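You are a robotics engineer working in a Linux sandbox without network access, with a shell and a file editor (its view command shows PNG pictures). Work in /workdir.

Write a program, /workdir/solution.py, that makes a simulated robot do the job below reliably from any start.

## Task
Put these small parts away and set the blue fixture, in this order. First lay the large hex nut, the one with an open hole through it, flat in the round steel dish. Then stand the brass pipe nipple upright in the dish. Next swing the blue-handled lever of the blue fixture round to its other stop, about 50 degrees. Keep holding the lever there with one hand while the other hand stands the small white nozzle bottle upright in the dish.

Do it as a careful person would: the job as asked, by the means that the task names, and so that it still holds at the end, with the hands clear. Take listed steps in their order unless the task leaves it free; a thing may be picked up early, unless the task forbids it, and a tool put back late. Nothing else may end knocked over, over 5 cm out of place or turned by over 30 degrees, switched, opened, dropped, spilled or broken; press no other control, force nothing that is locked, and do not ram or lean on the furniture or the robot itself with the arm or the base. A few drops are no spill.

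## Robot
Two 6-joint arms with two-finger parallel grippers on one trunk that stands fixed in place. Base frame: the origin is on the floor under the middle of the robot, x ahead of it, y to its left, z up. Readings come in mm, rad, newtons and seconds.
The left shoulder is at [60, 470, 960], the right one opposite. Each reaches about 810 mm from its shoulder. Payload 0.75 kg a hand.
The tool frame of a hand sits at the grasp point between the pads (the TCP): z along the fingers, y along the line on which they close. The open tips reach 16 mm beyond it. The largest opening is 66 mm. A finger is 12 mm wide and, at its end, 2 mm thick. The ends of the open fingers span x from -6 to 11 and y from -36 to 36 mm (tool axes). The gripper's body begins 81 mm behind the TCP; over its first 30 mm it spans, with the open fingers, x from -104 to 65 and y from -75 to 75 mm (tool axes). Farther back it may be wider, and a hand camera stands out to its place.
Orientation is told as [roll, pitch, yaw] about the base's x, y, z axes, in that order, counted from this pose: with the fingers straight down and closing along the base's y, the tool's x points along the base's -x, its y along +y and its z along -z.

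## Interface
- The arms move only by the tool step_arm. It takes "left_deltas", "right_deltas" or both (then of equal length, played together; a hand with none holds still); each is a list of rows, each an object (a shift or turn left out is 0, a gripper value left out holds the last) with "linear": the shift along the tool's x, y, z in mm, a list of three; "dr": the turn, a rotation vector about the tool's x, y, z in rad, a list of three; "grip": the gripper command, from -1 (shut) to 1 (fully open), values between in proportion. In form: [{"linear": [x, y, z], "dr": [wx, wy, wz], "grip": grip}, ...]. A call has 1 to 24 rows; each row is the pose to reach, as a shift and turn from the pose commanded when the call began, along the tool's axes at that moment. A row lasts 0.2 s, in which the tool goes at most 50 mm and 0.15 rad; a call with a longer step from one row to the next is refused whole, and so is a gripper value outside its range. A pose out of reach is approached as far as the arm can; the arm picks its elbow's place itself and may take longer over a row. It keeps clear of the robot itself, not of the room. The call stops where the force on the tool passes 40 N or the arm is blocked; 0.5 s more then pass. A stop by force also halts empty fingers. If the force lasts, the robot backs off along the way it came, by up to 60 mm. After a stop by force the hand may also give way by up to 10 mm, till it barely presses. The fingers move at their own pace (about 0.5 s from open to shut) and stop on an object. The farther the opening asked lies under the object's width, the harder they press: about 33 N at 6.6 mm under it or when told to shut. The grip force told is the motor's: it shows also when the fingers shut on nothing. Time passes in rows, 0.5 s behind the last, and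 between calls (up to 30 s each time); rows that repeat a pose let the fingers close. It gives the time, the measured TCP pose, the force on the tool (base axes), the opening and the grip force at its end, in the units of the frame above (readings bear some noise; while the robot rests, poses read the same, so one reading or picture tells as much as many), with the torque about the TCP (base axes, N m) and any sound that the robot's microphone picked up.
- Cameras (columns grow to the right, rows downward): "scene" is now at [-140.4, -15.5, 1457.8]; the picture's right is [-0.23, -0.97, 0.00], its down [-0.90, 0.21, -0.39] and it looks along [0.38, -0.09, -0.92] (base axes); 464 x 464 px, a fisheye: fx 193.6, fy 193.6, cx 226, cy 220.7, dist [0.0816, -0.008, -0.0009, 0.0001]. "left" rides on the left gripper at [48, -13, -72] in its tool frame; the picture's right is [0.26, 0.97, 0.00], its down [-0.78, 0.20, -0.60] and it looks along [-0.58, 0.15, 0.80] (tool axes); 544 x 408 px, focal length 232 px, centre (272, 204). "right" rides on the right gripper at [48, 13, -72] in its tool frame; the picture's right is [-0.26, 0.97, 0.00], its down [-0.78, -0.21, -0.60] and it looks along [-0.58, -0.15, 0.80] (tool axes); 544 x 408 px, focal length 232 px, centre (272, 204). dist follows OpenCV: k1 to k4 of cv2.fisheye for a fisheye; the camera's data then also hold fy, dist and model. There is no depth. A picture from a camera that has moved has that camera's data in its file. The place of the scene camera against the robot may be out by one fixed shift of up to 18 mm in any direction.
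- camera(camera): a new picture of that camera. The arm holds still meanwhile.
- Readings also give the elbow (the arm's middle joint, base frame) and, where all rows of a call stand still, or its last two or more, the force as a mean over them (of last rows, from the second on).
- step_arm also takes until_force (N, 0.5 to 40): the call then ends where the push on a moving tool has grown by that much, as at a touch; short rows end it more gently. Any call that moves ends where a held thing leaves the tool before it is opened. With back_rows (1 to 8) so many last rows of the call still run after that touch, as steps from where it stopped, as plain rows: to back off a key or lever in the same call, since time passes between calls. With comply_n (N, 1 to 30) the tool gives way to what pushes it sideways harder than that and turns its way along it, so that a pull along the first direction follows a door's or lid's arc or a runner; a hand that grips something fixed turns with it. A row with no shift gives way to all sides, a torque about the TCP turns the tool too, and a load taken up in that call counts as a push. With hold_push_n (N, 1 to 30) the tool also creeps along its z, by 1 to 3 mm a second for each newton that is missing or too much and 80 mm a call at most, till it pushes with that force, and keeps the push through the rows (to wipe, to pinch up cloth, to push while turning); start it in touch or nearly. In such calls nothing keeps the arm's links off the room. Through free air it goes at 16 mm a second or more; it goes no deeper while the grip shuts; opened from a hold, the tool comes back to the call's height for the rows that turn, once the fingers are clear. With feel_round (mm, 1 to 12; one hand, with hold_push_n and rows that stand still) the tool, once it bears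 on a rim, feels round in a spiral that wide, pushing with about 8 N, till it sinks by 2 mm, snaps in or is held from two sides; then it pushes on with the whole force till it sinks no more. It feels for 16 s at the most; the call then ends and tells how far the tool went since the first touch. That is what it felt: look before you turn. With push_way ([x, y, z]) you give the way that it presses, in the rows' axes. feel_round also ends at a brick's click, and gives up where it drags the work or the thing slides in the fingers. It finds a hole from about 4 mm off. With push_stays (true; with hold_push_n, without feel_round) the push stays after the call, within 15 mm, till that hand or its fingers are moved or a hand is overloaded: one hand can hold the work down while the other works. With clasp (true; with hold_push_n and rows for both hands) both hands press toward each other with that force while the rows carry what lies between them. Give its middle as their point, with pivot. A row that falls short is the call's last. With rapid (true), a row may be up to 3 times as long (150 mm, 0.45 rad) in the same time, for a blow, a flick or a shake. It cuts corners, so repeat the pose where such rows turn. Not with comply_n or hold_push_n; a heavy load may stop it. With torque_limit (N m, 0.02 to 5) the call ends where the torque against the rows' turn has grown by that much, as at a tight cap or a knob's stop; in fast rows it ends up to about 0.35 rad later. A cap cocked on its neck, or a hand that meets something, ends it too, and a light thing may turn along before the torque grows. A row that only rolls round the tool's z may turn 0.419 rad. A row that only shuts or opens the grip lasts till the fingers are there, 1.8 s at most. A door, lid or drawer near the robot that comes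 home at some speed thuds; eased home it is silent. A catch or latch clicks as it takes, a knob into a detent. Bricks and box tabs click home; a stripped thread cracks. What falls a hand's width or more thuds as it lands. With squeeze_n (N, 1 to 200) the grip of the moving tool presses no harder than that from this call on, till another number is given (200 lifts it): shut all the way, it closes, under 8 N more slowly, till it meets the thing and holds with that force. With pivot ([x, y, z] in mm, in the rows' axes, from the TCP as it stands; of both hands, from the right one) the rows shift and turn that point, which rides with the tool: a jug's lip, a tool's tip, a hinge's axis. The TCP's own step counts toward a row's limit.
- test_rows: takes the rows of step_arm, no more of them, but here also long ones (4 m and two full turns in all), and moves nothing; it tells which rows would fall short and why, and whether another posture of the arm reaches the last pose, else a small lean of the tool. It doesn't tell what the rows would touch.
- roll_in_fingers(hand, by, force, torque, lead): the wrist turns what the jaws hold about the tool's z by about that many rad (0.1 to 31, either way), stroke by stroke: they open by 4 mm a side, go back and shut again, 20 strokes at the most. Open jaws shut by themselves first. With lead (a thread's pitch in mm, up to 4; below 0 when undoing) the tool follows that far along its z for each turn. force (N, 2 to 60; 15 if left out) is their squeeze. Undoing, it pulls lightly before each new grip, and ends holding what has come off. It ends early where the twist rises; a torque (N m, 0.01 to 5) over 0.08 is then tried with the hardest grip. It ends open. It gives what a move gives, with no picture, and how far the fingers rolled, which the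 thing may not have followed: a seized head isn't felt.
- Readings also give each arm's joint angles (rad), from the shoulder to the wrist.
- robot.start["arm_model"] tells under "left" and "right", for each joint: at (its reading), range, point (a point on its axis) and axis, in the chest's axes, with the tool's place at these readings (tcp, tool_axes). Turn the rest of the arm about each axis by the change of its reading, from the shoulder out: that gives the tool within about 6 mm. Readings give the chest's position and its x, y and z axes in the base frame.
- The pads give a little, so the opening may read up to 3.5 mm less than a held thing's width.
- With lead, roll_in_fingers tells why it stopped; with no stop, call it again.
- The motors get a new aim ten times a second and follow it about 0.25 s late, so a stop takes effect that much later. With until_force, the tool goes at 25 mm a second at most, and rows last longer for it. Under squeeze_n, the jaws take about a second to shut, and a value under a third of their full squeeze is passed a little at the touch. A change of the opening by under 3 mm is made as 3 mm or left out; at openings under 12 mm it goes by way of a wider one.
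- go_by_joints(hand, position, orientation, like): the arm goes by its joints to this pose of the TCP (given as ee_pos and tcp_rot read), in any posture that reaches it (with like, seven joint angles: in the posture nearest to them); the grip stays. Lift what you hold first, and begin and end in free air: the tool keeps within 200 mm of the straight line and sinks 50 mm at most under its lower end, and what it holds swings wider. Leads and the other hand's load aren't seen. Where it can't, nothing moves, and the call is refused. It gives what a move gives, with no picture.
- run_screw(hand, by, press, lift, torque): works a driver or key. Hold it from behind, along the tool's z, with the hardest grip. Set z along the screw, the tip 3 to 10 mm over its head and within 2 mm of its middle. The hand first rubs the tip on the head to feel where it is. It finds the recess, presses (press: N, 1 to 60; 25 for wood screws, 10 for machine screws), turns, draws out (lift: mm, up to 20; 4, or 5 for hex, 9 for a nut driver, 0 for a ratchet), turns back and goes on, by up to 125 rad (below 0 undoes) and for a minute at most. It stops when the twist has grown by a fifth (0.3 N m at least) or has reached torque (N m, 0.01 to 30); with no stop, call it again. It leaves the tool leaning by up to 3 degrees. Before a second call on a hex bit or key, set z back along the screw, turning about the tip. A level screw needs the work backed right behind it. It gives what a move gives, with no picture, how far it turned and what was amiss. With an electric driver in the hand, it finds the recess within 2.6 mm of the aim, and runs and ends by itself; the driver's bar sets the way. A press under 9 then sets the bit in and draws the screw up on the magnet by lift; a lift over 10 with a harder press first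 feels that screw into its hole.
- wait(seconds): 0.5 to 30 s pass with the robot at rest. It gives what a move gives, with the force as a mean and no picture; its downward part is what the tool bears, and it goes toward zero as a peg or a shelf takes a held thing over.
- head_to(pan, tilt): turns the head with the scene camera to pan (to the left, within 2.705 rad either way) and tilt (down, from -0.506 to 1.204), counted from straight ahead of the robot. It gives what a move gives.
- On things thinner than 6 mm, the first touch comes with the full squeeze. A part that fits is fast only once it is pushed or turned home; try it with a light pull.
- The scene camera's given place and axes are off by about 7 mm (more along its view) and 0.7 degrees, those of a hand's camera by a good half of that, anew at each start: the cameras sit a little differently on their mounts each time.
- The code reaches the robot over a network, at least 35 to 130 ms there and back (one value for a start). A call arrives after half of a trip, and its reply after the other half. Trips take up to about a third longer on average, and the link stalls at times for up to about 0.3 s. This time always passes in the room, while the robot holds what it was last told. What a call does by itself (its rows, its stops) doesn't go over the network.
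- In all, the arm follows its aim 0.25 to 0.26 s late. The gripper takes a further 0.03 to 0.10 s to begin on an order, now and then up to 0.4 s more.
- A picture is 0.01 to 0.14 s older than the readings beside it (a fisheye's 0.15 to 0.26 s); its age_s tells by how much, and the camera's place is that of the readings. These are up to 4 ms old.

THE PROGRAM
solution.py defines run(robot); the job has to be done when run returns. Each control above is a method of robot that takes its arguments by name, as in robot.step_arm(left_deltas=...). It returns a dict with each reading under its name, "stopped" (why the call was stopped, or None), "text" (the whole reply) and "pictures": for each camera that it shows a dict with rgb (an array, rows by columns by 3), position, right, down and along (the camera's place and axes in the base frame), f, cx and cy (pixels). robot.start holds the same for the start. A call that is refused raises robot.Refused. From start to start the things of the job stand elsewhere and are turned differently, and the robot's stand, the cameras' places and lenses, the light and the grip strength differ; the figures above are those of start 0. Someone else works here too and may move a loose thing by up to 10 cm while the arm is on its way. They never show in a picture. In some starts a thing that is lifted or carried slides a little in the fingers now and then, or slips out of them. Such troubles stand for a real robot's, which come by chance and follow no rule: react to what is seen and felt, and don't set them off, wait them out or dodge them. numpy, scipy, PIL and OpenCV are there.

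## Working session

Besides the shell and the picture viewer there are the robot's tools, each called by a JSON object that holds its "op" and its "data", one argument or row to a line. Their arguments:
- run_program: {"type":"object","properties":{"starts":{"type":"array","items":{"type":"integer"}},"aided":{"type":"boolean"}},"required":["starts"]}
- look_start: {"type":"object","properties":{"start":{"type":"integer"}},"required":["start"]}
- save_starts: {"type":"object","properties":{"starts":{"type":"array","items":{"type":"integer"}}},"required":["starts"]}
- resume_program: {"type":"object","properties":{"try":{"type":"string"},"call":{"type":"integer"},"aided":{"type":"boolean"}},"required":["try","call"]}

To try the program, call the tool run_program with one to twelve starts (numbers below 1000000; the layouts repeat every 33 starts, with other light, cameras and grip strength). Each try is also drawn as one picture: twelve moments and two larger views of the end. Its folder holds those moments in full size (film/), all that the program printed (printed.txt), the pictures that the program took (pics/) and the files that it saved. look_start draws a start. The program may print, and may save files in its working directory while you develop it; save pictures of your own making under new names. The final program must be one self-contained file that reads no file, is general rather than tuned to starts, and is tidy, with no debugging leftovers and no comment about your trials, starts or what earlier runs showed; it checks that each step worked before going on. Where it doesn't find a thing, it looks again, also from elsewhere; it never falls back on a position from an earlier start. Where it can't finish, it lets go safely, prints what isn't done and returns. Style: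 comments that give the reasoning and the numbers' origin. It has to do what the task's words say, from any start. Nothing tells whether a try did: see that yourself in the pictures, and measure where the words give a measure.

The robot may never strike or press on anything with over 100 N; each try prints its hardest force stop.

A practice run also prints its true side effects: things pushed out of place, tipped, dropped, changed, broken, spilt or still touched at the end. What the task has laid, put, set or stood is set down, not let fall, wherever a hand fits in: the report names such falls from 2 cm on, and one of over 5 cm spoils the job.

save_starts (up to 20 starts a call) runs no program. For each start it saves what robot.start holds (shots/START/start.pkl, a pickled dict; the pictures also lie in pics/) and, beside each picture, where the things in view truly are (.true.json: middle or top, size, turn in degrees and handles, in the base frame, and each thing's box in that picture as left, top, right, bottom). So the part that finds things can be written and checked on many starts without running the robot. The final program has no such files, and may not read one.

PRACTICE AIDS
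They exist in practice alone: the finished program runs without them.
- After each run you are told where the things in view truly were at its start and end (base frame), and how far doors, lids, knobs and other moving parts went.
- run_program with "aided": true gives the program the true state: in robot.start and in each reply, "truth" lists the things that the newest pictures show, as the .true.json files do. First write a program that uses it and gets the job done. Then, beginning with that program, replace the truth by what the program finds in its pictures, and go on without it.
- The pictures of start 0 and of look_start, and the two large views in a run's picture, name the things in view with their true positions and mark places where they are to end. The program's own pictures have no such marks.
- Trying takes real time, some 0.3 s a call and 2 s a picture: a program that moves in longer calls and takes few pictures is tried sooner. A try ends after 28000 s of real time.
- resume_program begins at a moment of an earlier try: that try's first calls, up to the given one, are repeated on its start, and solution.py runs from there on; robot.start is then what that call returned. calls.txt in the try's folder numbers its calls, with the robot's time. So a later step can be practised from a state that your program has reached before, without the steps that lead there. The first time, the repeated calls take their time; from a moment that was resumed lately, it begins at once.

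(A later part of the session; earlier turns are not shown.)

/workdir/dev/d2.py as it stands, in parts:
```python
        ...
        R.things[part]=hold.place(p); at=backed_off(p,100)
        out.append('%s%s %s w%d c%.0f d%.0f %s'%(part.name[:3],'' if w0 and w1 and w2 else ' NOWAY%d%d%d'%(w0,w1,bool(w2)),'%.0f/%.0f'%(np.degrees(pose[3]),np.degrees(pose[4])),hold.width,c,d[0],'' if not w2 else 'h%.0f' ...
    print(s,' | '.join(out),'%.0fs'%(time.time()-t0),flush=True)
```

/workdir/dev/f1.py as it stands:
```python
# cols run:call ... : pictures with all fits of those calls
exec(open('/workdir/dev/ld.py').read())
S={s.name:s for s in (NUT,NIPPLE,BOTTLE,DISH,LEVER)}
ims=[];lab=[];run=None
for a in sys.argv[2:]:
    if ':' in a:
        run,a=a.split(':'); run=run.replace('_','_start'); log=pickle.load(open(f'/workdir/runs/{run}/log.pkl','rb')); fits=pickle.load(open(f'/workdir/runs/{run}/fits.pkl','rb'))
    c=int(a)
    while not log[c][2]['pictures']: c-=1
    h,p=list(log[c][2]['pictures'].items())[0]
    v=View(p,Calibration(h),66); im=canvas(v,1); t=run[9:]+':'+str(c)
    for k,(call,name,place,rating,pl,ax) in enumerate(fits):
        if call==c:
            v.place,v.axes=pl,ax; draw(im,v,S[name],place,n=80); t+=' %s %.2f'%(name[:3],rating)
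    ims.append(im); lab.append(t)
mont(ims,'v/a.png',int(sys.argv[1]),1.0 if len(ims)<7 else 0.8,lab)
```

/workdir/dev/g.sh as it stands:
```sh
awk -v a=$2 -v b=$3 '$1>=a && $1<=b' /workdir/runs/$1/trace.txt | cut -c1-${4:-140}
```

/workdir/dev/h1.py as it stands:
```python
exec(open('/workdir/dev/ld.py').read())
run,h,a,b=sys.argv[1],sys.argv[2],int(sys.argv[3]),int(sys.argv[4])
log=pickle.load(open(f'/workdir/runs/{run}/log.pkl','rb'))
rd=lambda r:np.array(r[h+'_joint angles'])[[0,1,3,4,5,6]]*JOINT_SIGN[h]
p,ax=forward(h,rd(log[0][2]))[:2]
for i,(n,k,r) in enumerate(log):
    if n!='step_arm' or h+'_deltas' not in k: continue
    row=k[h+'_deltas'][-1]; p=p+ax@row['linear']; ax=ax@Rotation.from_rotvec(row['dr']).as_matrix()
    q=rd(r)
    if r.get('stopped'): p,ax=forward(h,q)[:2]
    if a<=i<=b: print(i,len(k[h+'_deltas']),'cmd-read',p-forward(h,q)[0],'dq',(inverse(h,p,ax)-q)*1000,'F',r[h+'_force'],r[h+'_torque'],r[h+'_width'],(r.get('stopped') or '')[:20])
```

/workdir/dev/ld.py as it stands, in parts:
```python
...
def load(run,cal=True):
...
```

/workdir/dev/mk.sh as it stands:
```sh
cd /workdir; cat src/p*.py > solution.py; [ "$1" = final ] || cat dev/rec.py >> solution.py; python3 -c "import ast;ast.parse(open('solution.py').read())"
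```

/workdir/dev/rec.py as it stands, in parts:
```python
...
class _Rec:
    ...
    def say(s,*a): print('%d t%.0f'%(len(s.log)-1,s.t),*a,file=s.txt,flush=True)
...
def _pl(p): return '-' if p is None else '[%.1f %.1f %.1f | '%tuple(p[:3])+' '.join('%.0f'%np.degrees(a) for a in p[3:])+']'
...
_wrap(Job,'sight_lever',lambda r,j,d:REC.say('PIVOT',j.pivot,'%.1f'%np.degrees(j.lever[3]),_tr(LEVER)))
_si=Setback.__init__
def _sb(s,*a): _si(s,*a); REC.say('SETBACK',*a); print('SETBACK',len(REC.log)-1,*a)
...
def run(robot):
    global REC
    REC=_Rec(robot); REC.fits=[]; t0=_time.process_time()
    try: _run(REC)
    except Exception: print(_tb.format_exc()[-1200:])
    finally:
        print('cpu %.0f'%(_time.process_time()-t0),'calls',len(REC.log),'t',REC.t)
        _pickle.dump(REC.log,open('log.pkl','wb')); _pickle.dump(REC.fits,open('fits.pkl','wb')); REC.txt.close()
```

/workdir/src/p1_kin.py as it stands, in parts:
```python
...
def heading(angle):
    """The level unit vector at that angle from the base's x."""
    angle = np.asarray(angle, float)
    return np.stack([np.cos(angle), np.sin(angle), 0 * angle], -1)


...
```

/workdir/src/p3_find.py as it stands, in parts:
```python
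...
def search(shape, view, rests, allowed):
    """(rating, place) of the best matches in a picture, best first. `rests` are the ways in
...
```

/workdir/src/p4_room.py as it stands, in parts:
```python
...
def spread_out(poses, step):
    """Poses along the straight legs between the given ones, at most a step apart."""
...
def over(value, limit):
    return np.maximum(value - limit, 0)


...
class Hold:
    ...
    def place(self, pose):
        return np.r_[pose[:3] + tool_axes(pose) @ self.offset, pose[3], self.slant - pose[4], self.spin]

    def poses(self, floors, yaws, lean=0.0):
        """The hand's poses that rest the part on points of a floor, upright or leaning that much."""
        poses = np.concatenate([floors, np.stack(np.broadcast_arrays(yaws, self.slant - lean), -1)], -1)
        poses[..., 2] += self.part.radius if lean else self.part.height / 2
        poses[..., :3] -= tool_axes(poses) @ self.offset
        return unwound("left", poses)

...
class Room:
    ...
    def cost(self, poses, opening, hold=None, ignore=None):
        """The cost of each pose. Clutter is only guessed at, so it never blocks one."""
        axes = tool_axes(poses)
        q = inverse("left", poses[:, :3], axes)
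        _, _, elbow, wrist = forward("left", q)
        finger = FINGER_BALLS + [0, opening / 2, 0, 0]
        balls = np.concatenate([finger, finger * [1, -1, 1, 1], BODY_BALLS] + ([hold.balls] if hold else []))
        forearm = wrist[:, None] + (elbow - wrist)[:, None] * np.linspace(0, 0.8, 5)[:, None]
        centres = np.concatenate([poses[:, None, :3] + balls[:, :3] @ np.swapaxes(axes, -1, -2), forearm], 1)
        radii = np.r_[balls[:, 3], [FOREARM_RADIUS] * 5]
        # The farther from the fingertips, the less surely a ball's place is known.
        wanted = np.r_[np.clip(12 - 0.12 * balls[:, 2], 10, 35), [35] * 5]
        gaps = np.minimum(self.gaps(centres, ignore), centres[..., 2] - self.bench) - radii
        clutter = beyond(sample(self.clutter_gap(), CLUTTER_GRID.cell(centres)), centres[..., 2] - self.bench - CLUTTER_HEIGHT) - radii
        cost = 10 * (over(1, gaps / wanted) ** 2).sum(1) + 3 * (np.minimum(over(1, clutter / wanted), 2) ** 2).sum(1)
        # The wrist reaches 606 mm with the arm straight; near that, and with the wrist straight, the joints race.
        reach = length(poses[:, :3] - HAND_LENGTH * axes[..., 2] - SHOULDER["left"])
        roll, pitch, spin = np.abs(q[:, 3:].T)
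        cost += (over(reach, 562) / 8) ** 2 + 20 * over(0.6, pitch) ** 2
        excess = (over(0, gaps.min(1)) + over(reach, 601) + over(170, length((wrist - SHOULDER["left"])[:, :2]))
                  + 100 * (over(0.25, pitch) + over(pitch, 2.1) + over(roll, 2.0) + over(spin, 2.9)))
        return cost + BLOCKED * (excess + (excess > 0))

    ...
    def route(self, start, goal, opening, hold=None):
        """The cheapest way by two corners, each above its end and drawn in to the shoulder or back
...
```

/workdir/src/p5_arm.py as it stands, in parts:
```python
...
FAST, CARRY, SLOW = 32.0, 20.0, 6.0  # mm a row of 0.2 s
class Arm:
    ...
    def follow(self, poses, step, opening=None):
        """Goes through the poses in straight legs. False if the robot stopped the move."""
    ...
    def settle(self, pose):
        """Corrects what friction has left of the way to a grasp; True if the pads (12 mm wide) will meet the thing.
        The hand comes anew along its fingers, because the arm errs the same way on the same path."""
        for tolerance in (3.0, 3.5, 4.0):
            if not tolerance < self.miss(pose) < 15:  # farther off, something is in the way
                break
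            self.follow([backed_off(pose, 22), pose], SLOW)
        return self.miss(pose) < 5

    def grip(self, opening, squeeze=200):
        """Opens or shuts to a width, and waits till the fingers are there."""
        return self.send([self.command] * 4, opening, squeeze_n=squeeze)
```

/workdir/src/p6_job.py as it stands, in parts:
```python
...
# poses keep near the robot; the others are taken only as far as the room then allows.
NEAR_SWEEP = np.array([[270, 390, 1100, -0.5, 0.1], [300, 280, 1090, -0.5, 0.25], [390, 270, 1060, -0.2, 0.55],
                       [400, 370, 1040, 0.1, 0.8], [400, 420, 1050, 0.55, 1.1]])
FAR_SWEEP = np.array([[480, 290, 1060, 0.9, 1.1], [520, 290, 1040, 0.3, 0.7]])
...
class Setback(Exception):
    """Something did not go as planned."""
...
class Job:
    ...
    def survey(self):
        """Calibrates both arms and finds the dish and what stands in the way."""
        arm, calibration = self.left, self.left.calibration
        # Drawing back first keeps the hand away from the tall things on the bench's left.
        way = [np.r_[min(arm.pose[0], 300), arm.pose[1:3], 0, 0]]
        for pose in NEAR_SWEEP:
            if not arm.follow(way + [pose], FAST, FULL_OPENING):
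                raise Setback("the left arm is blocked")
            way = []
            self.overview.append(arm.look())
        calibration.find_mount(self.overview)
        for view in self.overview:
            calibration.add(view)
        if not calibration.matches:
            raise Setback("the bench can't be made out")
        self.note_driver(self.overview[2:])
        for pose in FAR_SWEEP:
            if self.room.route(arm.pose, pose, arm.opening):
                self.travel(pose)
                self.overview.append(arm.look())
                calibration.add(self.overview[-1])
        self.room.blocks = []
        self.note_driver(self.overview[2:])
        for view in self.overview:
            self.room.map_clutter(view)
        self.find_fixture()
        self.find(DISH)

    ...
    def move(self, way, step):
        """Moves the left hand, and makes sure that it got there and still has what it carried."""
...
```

```bash
cd /workdir; sh dev/g.sh 015_start32 98 136 125 | grep -v "measure_hold\|grip l.*4[0-9]\|look_at"; echo; sh dev/g.sh 015_start38 62 92 125 | grep  "grip left 0\|hold\|SETB\|match\|GRASP\|settle"; echo; sh dev/g.sh 015_start34 28 100 125 | grep  "grip left 0\|SETB\|match\|GRASP\|find\|HOVER"
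```

```text
98 t159   move [315.1 24.8 1108.8 | -60 23] err [-2.5 -3.4 -5.1] w 65.9
99 t159   match bottle upright 1.06 [349.3 -42.2 1003.0 | 0 0 0] true [340.0, -50.0, 1002.0] y90.0 t0 
99 t159 GRASP bottle ('[348.7 -41.1 1005.9 | -60 26]', 28, 'cost 0.0', 'disp 0.3')
100 t162   move [324.8 0.3 1104.9 | -60 26] err [ 2.   0.5 -0.1] w 65.9
102 t164   track bottle 0.76/1.15 [348.5 -40.5 1005.1 | 0 0 0] d [-0.9  1.6  2.1] true [340.0, -50.0, 1002.0] y90.0 t0 
103 t166   move [338.1 -22.5 1048.5 | -60 26] err [-1.5 -1.1 -1.1] w 48.0
104 t166   track bottle 0.66/0.99 [348.4 -40.5 1005.0 | 0 0 0] d [-0.1  0.1 -0.1] true [340.0, -50.0, 1002.0] y90.0 t0 
105 t168   move [347.8 -39.4 1007.9 | -60 26] err [ 1.3  2.5 -3.6] w 48.0
106 t168   track bottle 0.58/0.64 [348.5 -40.5 1004.7 | 0 0 0] d [ 0.1 -0.1 -0.3] true [340.0, -50.0, 1002.0] y90.0 t0 
109 t175   settle left False [-6.  -4.6 -7.3] lead [ 3.5 -6.6 -0.4 -1.1  5.9 -5.5]
109 t175 SETBACK the hand did not get to the bottle
111 t177   grip left 50 -> 51.1 0.1
112 t179   move [319.0 11.7 1114.4 | -61 29] err [ 0.2  3.3 -6. ] w 51.1
113 t179   match bottle upright 1.09 [349.7 -42.2 1003.2 | 0 0 0] true [340.0, -50.0, 1002.0] y90.0 t0 
113 t179 GRASP bottle ('[349.1 -41.1 1006.1 | -60 26]', 28, 'cost 0.0', 'disp 0.3')
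114 t182   move [325.1 0.3 1105.2 | -60 26] err [ 1.6 -1.4  2. ] w 51.1
116 t184   track bottle 0.75/1.13 [348.7 -40.7 1005.6 | 0 0 0] d [-1.   1.5  2.4] true [340.0, -50.0, 1002.0] y90.0 t0 
117 t185   move [338.3 -22.7 1049.0 | -60 26] err [-2.2 -2.  -0.1] w 48.0
118 t185   track bottle 0.66/0.99 [348.7 -40.7 1004.9 | 0 0 0] d [-0.   0.  -0.7] true [340.0, -50.0, 1002.0] y90.0 t0 
119 t188   move [348.1 -39.6 1007.8 | -60 26] err [ 2.3  3.  -5.2] w 48.0
120 t188   track bottle 0.56/0.33 [348.8 -40.8 1004.6 | 0 0 0] d [ 0.1 -0.1 -0.4] true [340.0, -50.0, 1002.0] y90.0 t0 
123 t195   settle left False [-4.1 -2.7 -3.6] lead [  1.8 -18.3   3.5  -0.6  -7.4  -5.2]
123 t195 SETBACK the hand did not get to the bottle
125 t197   grip left 50 -> 51.1 0.1
126 t199   move [319.3 11.4 1114.3 | -61 29] err [-2.6  2.9  1.2] w 51.1
127 t199   match bottle upright 1.09 [349.8 -41.9 1003.4 | 0 0 0] true [340.0, -50.0, 1002.0] y90.0 t0 
127 t199 GRASP bottle ('[349.2 -40.9 1006.4 | -60 26]', 28, 'cost 0.0', 'disp 0.3')
128 t202   move [325.2 0.6 1105.4 | -60 26] err [1.  1.2 0.5] w 51.1
130 t203   track bottle 0.76/1.14 [348.4 -40.5 1005.0 | 0 0 0] d [-1.3  1.4  1.6] true [340.0, -50.0, 1002.0] y90.0 t0 
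131 t205   move [338.0 -22.5 1048.5 | -60 26] err [ 1.6 -1.2  1. ] w 48.0
132 t205   track bottle 0.69/1.03 [348.4 -40.5 1005.2 | 0 0 0] d [ 0.  -0.   0.2] true [340.0, -50.0, 1002.0] y90.0 t0 
133 t208   move [347.8 -39.5 1008.1 | -60 26] err [-0.  -0.4 -2.3] w 48.0
134 t208   track bottle 0.54/0.81 [348.6 -40.9 1004.6 | 0 0 0] d [ 0.2 -0.4 -0.6] true [340.0, -50.0, 1002.0] y90.0 t0 
134 t208   settle left True [ 0.9 -0.2  1.5] lead [  1.8 -18.3   3.3  -6.  -11.    1.4]
135 t210   grip left 0 -> 26.9 12.0
136 t212   move [345.9 -36.0 1028.5 | -60 26] err [ 0.2 -0.9 -1.1] w 26.9

63 t105   settle left True [ 1.1 -0.7  0.7] lead [ -4.  -17.9  -0.6  39.8  -6.6 -23.3]
64 t107   grip left 0 -> 19.1 32.8
66 t108   measure_hold nipple 0.49/0.73 [766.1 429.5 915.2 | 4 3 30] d [-0.7  2.   1. ] true [768.0, 428.0, 914.0] y-176.0 t0
66 t108   hold [16.4  0.8 19.5] slant 51.5 tilt 48.3
68 t112   grip left 0 -> 0.0 24.8
68 t112 SETBACK the nipple slipped out of the fingers
72 t117   match nipple upright 0.60 [739.5 433.9 903.7 | 0 0 32] true [742.0, 434.0, 903.0] y-179.0 t0 
72 t117 GRASP nipple ('[736.5 433.8 911.6 | 2 37]', 27, 'cost 0.6', 'disp 3.4')
80 t129   settle left True [-1.6 -0.2  0.6] lead [ -1.8  -4.9  -2.5  12.3   4.2 -12. ]
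81 t131   grip left 0 -> 26.2 32.7
83 t132   measure_hold nipple 0.40/0.60 [732.3 436.2 916.1 | 1 3 28] d [0.4 0.9 0.2] true [734.0, 435.0, 915.0] y-178.0 t1 
83 t132   hold [4.8 1.1 8.4] slant 40.1 tilt 36.6
85 t136   grip left 0 -> 0.0 19.9
85 t136 SETBACK the nipple slipped out of the fingers
89 t141   match nipple upright 0.30 [630.1 424.0 903.8 | 0 0 46] true [663.0, 426.0, 893.0] y78.0 t90 
89 t141   match nipple lying 0.48 [658.3 426.1 895.1 | 167 90 0] true [663.0, 426.0, 893.0] y78.0 t90 
91 t148 GRASP nipple ('[654.6 427.1 902.9 | -16 49]', 27, 'cost 16.1', 'disp 16.5')

28 t42   match dish upright 0.23 [350.0 626.3 901.5 | 0 0 0] true [361.0, 27.0, 901.0] y-114.0 t0 
30 t45   match dish upright 0.22 [569.7 363.2 901.7 | 0 0 0] true [361.0, 27.0, 901.0] y-114.0 t0 
32 t49   match dish upright 0.29 [615.6 -92.7 902.2 | 0 0 0] true [361.0, 27.0, 901.0] y-114.0 t0 
34 t52   match dish upright 0.26 [685.6 -121.8 902.0 | 0 0 0] true [361.0, 27.0, 901.0] y-114.0 t0 
36 t57   match dish upright 0.20 [367.3 617.0 901.2 | 0 0 0] true [361.0, 27.0, 901.0] y-114.0 t0 
38 t62   match dish upright 0.37 [589.3 -60.7 902.5 | 0 0 0] true [361.0, 27.0, 901.0] y-114.0 t0 
40 t66   find dish 0.21/0.21 [587.7 -70.0 904.4 | 0 0 0] d [-1.6 -9.3  1.9] true [361.0, 27.0, 901.0] y-114.0 t0 
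40 t66   match dish upright 0.30 [804.2 142.6 902.2 | 0 0 0] true [361.0, 27.0, 901.0] y-114.0 t0 
42 t69   find dish 0.07/0.07 [804.2 146.7 900.1 | 0 0 0] d [-0.   4.1 -2.1] true [361.0, 27.0, 901.0] y-114.0 t0 
42 t69   match dish upright 0.35 [796.0 -81.8 901.1 | 0 0 0] true [361.0, 27.0, 901.0] y-114.0 t0 
44 t73   find dish 0.21/0.21 [792.0 -79.3 898.7 | 0 0 0] d [-3.9  2.5 -2.5] true [361.0, 27.0, 901.0] y-114.0 t0 
44 t73   match dish upright 0.29 [657.5 -284.8 901.7 | 0 0 0] true [361.0, 27.0, 901.0] y-114.0 t0 
46 t76   match dish upright 0.33 [593.0 -57.9 902.7 | 0 0 0] true [361.0, 27.0, 901.0] y-114.0 t0 
48 t80   find dish 0.11/0.11 [592.6 -61.0 904.1 | 0 0 0] d [-0.3 -3.1  1.4] true [361.0, 27.0, 901.0] y-114.0 t0 
48 t80   match dish upright 0.26 [495.3 -278.2 901.5 | 0 0 0] true [361.0, 27.0, 901.0] y-114.0 t0 
50 t83   match dish upright 0.64 [354.3 21.8 900.7 | 0 0 0] true [361.0, 27.0, 901.0] y-114.0 t0 
52 t85   find dish 0.63/0.63 [356.6 22.3 899.8 | 0 0 0] d [ 2.3  0.5 -1. ] true [361.0, 27.0, 901.0] y-114.0 t0 
54 t93   match nut upright 0.84 [559.5 384.1 889.6 | 0 0 23] true [559.0, 392.0, 888.0] y-6.0 t0 
54 t93 GRASP nut ('[558.8 384.2 904.5 | -7 23]', 32, 'cost 5.2', 'disp 5.4')
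63 t106   grip left 0 -> 33.2 32.7
70 t117 HOVER [389.9 23.1 903.6 | -39 23] cost 8.7
81 t137   match nipple upright 0.52 [665.0 257.4 904.1 | 0 0 24] true [666.0, 267.0, 903.0] y-126.0 t0 
81 t137   match nipple lying 0.19 [691.3 237.9 894.1 | 39 90 0] true [666.0, 267.0, 903.0] y-126.0 t0 
83 t145   find nipple 0.45/0.68 [665.3 257.5 903.4 | 0 0 26] d [ 0.3  0.1 -0.7] true [666.0, 267.0, 903.0] y-126.0 t0 
83 t145 GRASP nipple ('[663.6 257.6 911.7 | -4 29]', 27, 'cost 0.0', 'disp 1.0')
88 t153 SETBACK the nipple is not where it was
93 t160   match nipple upright 0.70 [696.9 339.1 904.4 | 0 0 30] true [697.0, 349.0, 903.0] y-119.0 t0 
95 t163   find nipple 0.45/0.53 [697.3 339.1 904.2 | 0 0 28] d [ 0.4  0.1 -0.2] true [697.0, 349.0, 903.0] y-119.0 t0 
95 t163 GRASP nipple ('[695.1 339.2 912.5 | -2 32]', 27, 'cost 1.1', 'disp 1.3')
```

```bash
cd /workdir; python3 dev/h1.py 015_start32 left 102 134 | cut -c1-150; python3 dev/f1.py 2 015_32:104 106
```

```text
103 6 cmd-read [ 1.7  0.4 -6. ] dq [ 4.3  6.6  7.5 -4.3 -6.   0.1] F [0.7, -2.4, 6.8] [0.37, 0.07, -0.02] 48.0 
105 9 cmd-read [-0.7 -2.1 -2.9] dq [-3.3  5.3  1.3  1.5 -8.7 -3.3] F [-5.0, 10.5, 0.3] [0.24, 0.29, -0.05] 48.0 
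107 9 cmd-read [ 0.4 -3.1 -2.3] dq [ -0.4   6.    0.4  -5.7 -15.2   1.3] F [-10.7, 19.0, -4.7] [0.36, 0.08, 0.02] 48.0 
108 8 cmd-read [ 0.8 -1.2 -1.6] dq [ 1.5  2.7  2.4 -4.9 -9.6 -4.1] F [-6.4, 12.9, 0.1] [0.26, 0.24, -0.03] 48.0 
109 9 cmd-read [ 0.1 -2.3 -4.6] dq [ 0.5 13.4 -8.4 -7.1  0.9  0.5] F [-2.4, 4.1, 3.0] [0.3, 0.2, -0.01] 48.0 
110 1 cmd-read [0.1 1.2 4.3] dq [ 1.5 -6.6 -2.4 -1.1  5.9 -3.5] F [5.4, -10.3, 5.4] [-0.03, -0.04, -0.05] 48.0 
111 4 cmd-read [ 0.4 -0.1  7. ] dq [ 1.5 -6.6 -9.4 -3.1  5.9 -0.5] F [-0.7, -0.1, 0.0] [-0.11, 0.08, 0.02] 51.1 
112 7 cmd-read [ 0.2  4.7 15.1] dq [  4.  -25.7  -5.4   2.4   3.9   1.3] F [11.4, -20.9, 10.3] [0.24, 0.29, -0.01] 51.1 
114 5 cmd-read [-0.5 -1.9 -1. ] dq [-1.8  6.2 -6.4 -2.   1.3 -3.5] F [-6.0, 13.9, -7.8] [-0.24, -0.02, -0.05] 51.1 
115 4 cmd-read [-0.6 -2.4 -1.6] dq [ -1.8   1.2   5.6  -4.  -12.7  -3.5] F [-10.0, 18.5, -11.3] [-0.3, -0.06, -0.07] 48.0 
117 6 cmd-read [-0.4 -0.5 -5.9] dq [ 0.9  8.1  3.6 -6.3 -0.7  3.3] F [-0.2, -0.6, 6.4] [0.34, 0.07, 0.02] 48.0 
119 9 cmd-read [ 0.7 -1.1 -1.1] dq [ 0.3  3.2 -0.7 -0.6 -5.6 -5.9] F [-7.6, 13.3, -0.5] [0.28, 0.23, -0.05] 48.0 
121 9 cmd-read [ 1.2 -2.3 -2.5] dq [ 1.4 10.4 -8.6 -4.9 -2.5  1. ] F [-4.7, 7.9, 1.6] [0.28, 0.24, -0.01] 48.0 
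122 7 cmd-read [ 1.7 -0.7 -1.3] dq [ 1.6  3.5 -0.5  0.8 -6.5 -6.1] F [-4.0, 7.3, 2.5] [0.28, 0.26, -0.01] 48.0 
123 9 cmd-read [-0.5 -2.8 -0.1] dq [ -1.2   1.7   0.6  -6.6 -12.4   0.8] F [-10.2, 19.5, -5.6] [0.28, 0.27, -0.05] 48.0 
124 1 cmd-read [0.4 0.6 9.5] dq [  1.8 -18.3   5.5  -2.6  -9.4  -0.2] F [-2.4, 3.4, -4.6] [-0.33, -0.11, -0.02] 48.0 
125 4 cmd-read [ 0.4  0.4 11.4] dq [  1.8 -18.3  -0.5  -2.6  -4.4  -0.2] F [-1.0, 0.4, -2.7] [-0.18, -0.17, 0.06] 51.1 
126 8 cmd-read [ 0.2  3.7 13.9] dq [  6.5 -20.1 -10.   -7.1   5.9   1.6] F [1.3, -5.3, -3.4] [-0.26, -0.23, 0.09] 51.1 
128 5 cmd-read [ 4.3 -1.3 -1.6] dq [  6.3  13.4 -15.4  -1.7   2.7  -4.7] F [-11.5, 18.1, -11.1] [-0.26, -0.11, 0.01] 51.1 
129 4 cmd-read [ 3.2 -1.4 -1. ] dq [ 6.3  8.4 -8.4 -6.7 -3.3 -0.7] F [-9.9, 18.3, -11.3] [-0.31, -0.08, -0.04] 48.0 
131 6 cmd-read [ 0.7 -0.3 -8.4] dq [  1.9   4.7  19.1  -3.8 -18.2  -2.1] F [1.9, -2.9, 7.2] [0.39, 0.1, 0.03] 48.0 
133 9 cmd-read [-0.2 -1.1 -4. ] dq [ -1.2   1.7  11.3  -0.  -16.   -4.6] F [-4.4, 9.7, -0.5] [0.31, 0.25, -0.02] 48.0 
```

View /workdir/v/a.png

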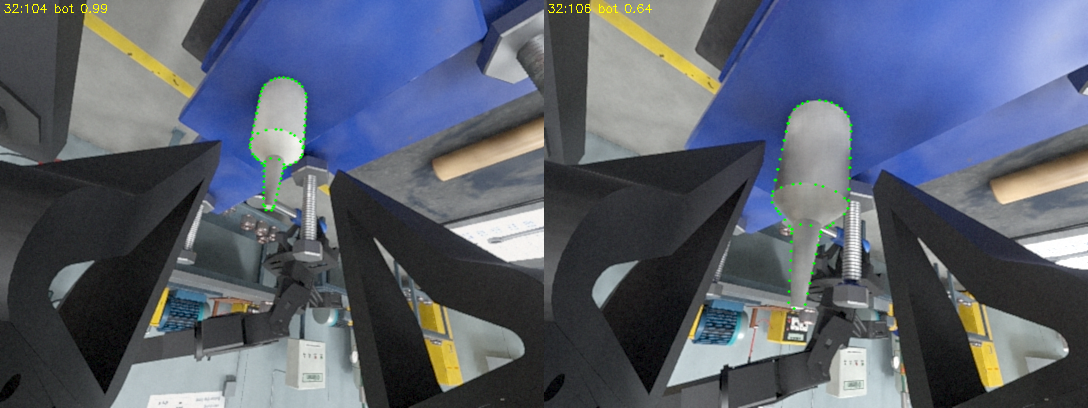

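```bash
cd /workdir; python3 - <<'E'
import glob,re,collections,numpy as np
C=collections.Counter(); E=[]
for f in sorted(glob.glob('runs/01[345]_start*/trace.txt')):
    L=open(f).read().split('\n')
    for i,l in enumerate(L):
        if 'settle left' in l:
            n=int(l.split()[0])-int(L[i-1].split()[0]); part=L[i-1].split()[3]
            C[part,n,'True' in l]+=1
            e=np.array(re.search(r'\[(.*?)\]',l).group(1).split(),float); E.append(e)
            if n>=2: print(f[5:16],part,n,e)
for k in sorted(C): print(k,C[k])
print(np.mean(E,0),np.std(E,0))
E
cat dev/h1.py
```

```text
013_start12 nipple 3 [ 1.5 -1.2  3.6]
013_start16 bottle 2 [-1.5 -0.6 -0.1]
013_start18 bottle 2 [ 0.4 -1.4  0.1]
013_start25 nipple 2 [-1.   1.8 -0.3]
015_start32 bottle 3 [-6.  -4.6 -7.3]
015_start32 bottle 3 [-4.1 -2.7 -3.6]
('bottle', 0, False) 5
('bottle', 0, True) 17
('bottle', 1, False) 3
('bottle', 1, True) 3
('bottle', 2, False) 2
('bottle', 3, False) 2
('nipple', 0, False) 7
('nipple', 0, True) 21
('nipple', 1, True) 2
('nipple', 2, False) 1
('nipple', 3, False) 1
('nut', 0, False) 7
('nut', 0, True) 16
('nut', 1, False) 1
('nut', 1, True) 5
('stopped', 0, False) 3
[ 0.453125   -0.18229167 -0.01875   ] [2.76148937 1.52650164 1.52084903]
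exec(open('/workdir/dev/ld.py').read())
run,h,a,b=sys.argv[1],sys.argv[2],int(sys.argv[3]),int(sys.argv[4])
log=pickle.load(open(f'/workdir/runs/{run}/log.pkl','rb'))
rd=lambda r:np.array(r[h+'_joint angles'])[[0,1,3,4,5,6]]*JOINT_SIGN[h]
p,ax=forward(h,rd(log[0][2]))[:2]
for i,(n,k,r) in enumerate(log):
    if n!='step_arm' or h+'_deltas' not in k: continue
    row=k[h+'_deltas'][-1]; p=p+ax@row['linear']; ax=ax@Rotation.from_rotvec(row['dr']).as_matrix()
    q=rd(r)
    if r.get('stopped'): p,ax=forward(h,q)[:2]
    if a<=i<=b: print(i,len(k[h+'_deltas']),'cmd-read',p-forward(h,q)[0],'dq',(inverse(h,p,ax)-q)*1000,'F',r[h+'_force'],r[h+'_torque'],r[h+'_width'],(r.get('stopped') or '')[:20])
```

```bash
cd /workdir; python3 - <<'E'
def sub(f,a,b):
    s=open(f).read(); assert s.count(a)==1,(f,a,s.count(a)); open(f,'w').write(s.replace(a,b))
P3,P4,P5,P6='src/p3_find.py','src/p4_room.py','src/p5_arm.py','src/p6_job.py'
sub(P5,"for tolerance in (3.0, 3.5, 4.0):","for tolerance in (3.0, 3.5, 4.0, 4.5, 5.0):")
sub(P6,"""NEAR_SWEEP = np.array([[270, 390, 1100, -0.5, 0.1], [300, 280, 1090, -0.5, 0.25], [390, 270, 1060, -0.2, 0.55],
                       [400, 370, 1040, 0.1, 0.8], [400, 420, 1050, 0.55, 1.1]])""",
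"""NEAR_SWEEP = np.array([[310, 190, 1110, -0.9, 0.2], [270, 390, 1100, -0.5, 0.1], [300, 280, 1090, -0.5, 0.25],
                       [390, 270, 1060, -0.2, 0.55], [400, 370, 1040, 0.1, 0.8], [400, 420, 1050, 0.55, 1.1]])""")
s=open(P6).read().replace("self.overview[2:]","self.overview[3:]"); open(P6,'w').write(s)
s=open('dev/d2.py').read()
s=s.replace("'h%.0f'%(max(w[2] for w in w2)-p[2])","'h%.0f x%.0f'%(max(w[2] for w in w2)-p[2],min(hold.place(w)[0] for w in w2)-o[0])")
open('dev/d2.py','w').write(s)
E
sh dev/mk.sh; python3 dev/d2.py 0 1 2 3 4 7 12 23 2>&1 | cut -c1-200; python3 - <<'E'
import json,glob
for s in (0,):
    for f in glob.glob('/workdir/shots/%d/pics/*scene*.true.json'%s):
        t=json.load(open(f)); 
        for x in (t if isinstance(t,list) else t.get('things',t)): print(str(x)[:200])
E
```

```text
0 nut -23/17 w32 c6 d5 h80 x403 | nip -14/11 w27 c0 d1 h55 x364 | bot -68/46 w28 c0 d5 h141 x321 4s
1 nut -6/17 w32 c6 d5 h55 x391 | nip -6/29 w27 c0 d1 h55 x345 | bot -68/57 w28 c2 d17 h105 x337 4s
2 nut 17/26 w32 c6 d6 h67 x411 | nip -32/11 w27 c0 d1 h55 x385 | bot -67/34 w28 c0 d1 h101 x338 4s
3 nut -28/23 w32 c10 d5 h55 x390 | nip -16/29 w27 c0 d1 h55 x354 | bot -68/57 w28 c2 d17 h188 x314 3s
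4 nut -42/0 w32 c5 d5 h55 x410 | nip 3/23 w27 c0 d1 h55 x402 | bot -60/26 w28 c0 d0 h102 x309 4s
7 nut -32/-3 w32 c5 d5 h55 x389 | nip -2/37 w27 c0 d3 h80 x346 | bot -68/57 w28 c2 d17 h98 x337 5s
12 nut -35/40 w32 c10 d15 h80 x503 | nip 36/60 w20 c23 d7 h112 x474 | bot -68/54 w28 c5 d12 h215 x275 4s
23 nut -5/11 w32 c6 d5 h55 x432 | nip 4/29 w27 c0 d1 h55 x403 | bot -60/40 w28 c0 d2 h100 x337 3s
{'name': 'heavy hex nut', 'centre': [629.0, 281.0, 888.0], 'size': [34.0, 34.0, 17.0], 'yaw': -23.0, 'tilt': 0, 'foot_top_z': [880.0, 897.0], 'box': [124, 130, 133, 140]}
{'name': 'steel sorting dish', 'centre': [374.0, 110.0, 901.0], 'size': [170.0, 166.0, 42.0], 'yaw': -120.0, 'tilt': 0, 'foot_top_z': [880.0, 922.0], 'box': [141, 145, 186, 181]}
{'name': 'brass pipe nipple', 'centre': [576.0, 388.0, 903.0], 'size': [31.0, 27.0, 46.0], 'yaw': -74.0, 'tilt': 0, 'foot_top_z': [880.0, 926.0], 'box': [100, 141, 110, 152]}
{'name': 'blue holding fixture swing arm', 'centre': [527.0, -408.0, 896.0], 'handles': [[555.0, -439.0, 896.0]], 'moves': 'turns', 'axis': [0.0, 0.0, 1.0], 'pivot': [475.0, -350.0, 896.0], 'now': 0.0
{'name': 'thread lock bottle', 'centre': [340.0, -150.0, 1002.0], 'size': [28.0, 28.0, 75.0], 'yaw': 90.0, 'tilt': 0, 'foot_top_z': [965.0, 1040.0], 'box': [229, 130, 238, 149]}
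{'name': 'hammer', 'centre': [565.0, 30.0, 896.0], 'size': [310.0, 106.0, 31.0], 'yaw': 94.0, 'tilt': 0, 'foot_top_z': [880.0, 911.0], 'handles': [[570.0, -40.0, 893.0]], 'box': [145, 120, 215, 148]}
```

View /workdir/start0/pics/000_scene.png

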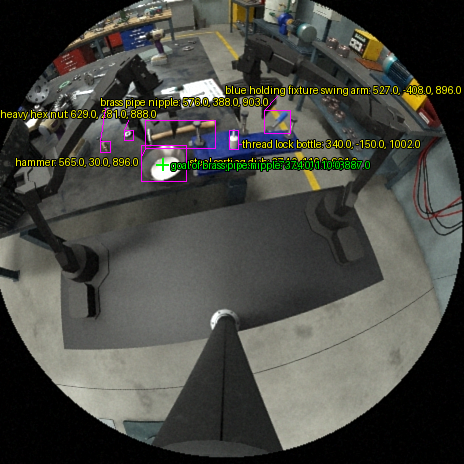

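```bash
cd /workdir; python3 - <<'E'
def sub(f,a,b):
    s=open(f).read(); assert s.count(a)==1,(f,a,s.count(a)); open(f,'w').write(s.replace(a,b))
P3,P4,P5,P6='src/p3_find.py','src/p4_room.py','src/p5_arm.py','src/p6_job.py'
sub(P4,"""        # The wrist reaches 606 mm""","""        if hold:  # in case it slips, a part is carried low and off the bench's edge, where the fixture ends
            middle, yaw, half = self.ledges[0]
            part = poses[:, :3] + axes @ hold.offset
            cost += (over(part[:, 2] - self.bench, 150) / 25) ** 2
            cost += (over(45, (part - middle) @ heading(yaw) + half[0]) / 12) ** 2
        # The wrist reaches 606 mm""")
s=open('dev/rec.py').read()
s=s.replace("_si=Setback.__init__","""import os as _os
SAB={100:('bottle',.15),101:('bottle',.5),102:('bottle',1.0),103:('nipple',1.0),104:('nut',1.0),105:('bottle',.3),106:('bottle',.8),107:('nipple',.85),
     108:('bottle',1.0),109:('nipple',1.0),110:('nut',.6),111:('bottle',.65)}
_travel=Job.travel
def _sab(j,goal):
    m=int(_os.getcwd().split('start')[-1]) if 'start' in _os.getcwd() else REC.start.get('start',-1)
    s=SAB.get(m)
    if s and j.hold and j.hold.part.name==s[0]:
        del SAB[m]
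        path=spread_out([j.left.pose,*j.room.route(j.left.pose,goal,j.left.opening,j.hold)],CARRY)
        j.left.follow(path[1:max(2,int(len(path)*s[1]))],CARRY)
        REC.say('DROP at',_pl(j.hold.place(j.left.pose))); print('DROP at',_pl(j.hold.place(j.left.pose)))
        j.left.grip(j.hold.width+8); j.left.grip(0)
        j.move([j.left.pose],SLOW)
    _travel(j,goal)
Job.travel=_sab
_si=Setback.__init__""")
s=s.replace("print('cpu %.0f'","print(_os.getcwd(),'cpu %.0f'")
open('dev/rec.py','w').write(s)
E
sh dev/mk.sh; python3 dev/d2.py 0 3 4 12 13 16 31 2>&1 | cut -c1-200; python3 - <<'E'
import pickle
l=pickle.load(open('/workdir/runs/015_start38/log.pkl','rb')); print([k for k in l[0][2]])
E
```

```text
0 nut -23/17 w32 c6 d5 h80 x403 | nip -14/11 w27 c0 d1 h55 x364 | bot -68/46 w28 c0 d5 h99 x337 4s
3 nut -28/23 w32 c10 d5 h55 x390 | nip -16/29 w27 c0 d1 h55 x354 | bot -68/57 w28 c2 d17 h98 x337 3s
4 nut -42/0 w32 c5 d5 h55 x410 | nip 3/23 w27 c0 d1 h55 x402 | bot -60/26 w28 c0 d0 h102 x338 5s
12 nut -35/40 w32 c10 d15 h80 x503 | nip 36/60 w20 c23 d7 h112 x474 | bot -68/54 w28 c5 d12 h105 x337 5s
13 nut -33/14 w32 c6 d5 h55 x406 | nip 11/57 w20 c3 d9 h121 x362 | bot -60/26 w28 c0 d4 h102 x338 5s
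16 nut 3/34 w32 c7 d8 h66 x486 | nip 22/40 w27 c3 d6 h62 x458 | bot -68/54 w28 c5 d11 h105 x337 4s
31 nut -38/-6 w32 c5 d5 h55 x399 | nip 7/63 w20 c11 d10 h55 x366 | bot -68/46 w28 c0 d5 h99 x337 4s
['stopped', 'text', 't', 'left_ee_pos', 'left_tcp_rot', 'left_force', 'left_torque', 'left_width', 'left_gripper_force', 'left_joint angles', 'left_elbow', 'right_ee_pos', 'right_tcp_rot', 'right_force', 'right_torque', 'right_width', 'right_gripper_force', 'right_joint angles', 'right_elbow', 'chest position', 'chest axes', 'head pan, tilt', 'truth', 'arm_model', 'pictures']
```

```bash
cd /workdir; python3 - <<'E'
s=open('dev/rec.py').read()
a=s.index("import os as _os"); b=s.index("_travel=Job.travel")
s=s[:a]+"SAB=[('bottle',.15),('bottle',.5),('bottle',1.0),('nipple',1.0),('nut',1.0),('bottle',.3),('bottle',.8),('nipple',.85)]\n"+s[b:]
s=s.replace("""    m=int(_os.getcwd().split('start')[-1]) if 'start' in _os.getcwd() else REC.start.get('start',-1)
    s=SAB.get(m)
""","""    s=SAB and SAB[int(abs(sum(REC.start['left_ee_pos'])+3*sum(REC.start['right_ee_pos']))*10)%len(SAB)]
""").replace("del SAB[m]","SAB.clear()").replace("print('DROP at',","print('DROP',s,").replace("print(_os.getcwd(),'cpu","print('cpu")
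open('dev/rec.py','w').write(s)
E
sh dev/mk.sh
```

```text
(no output)
```

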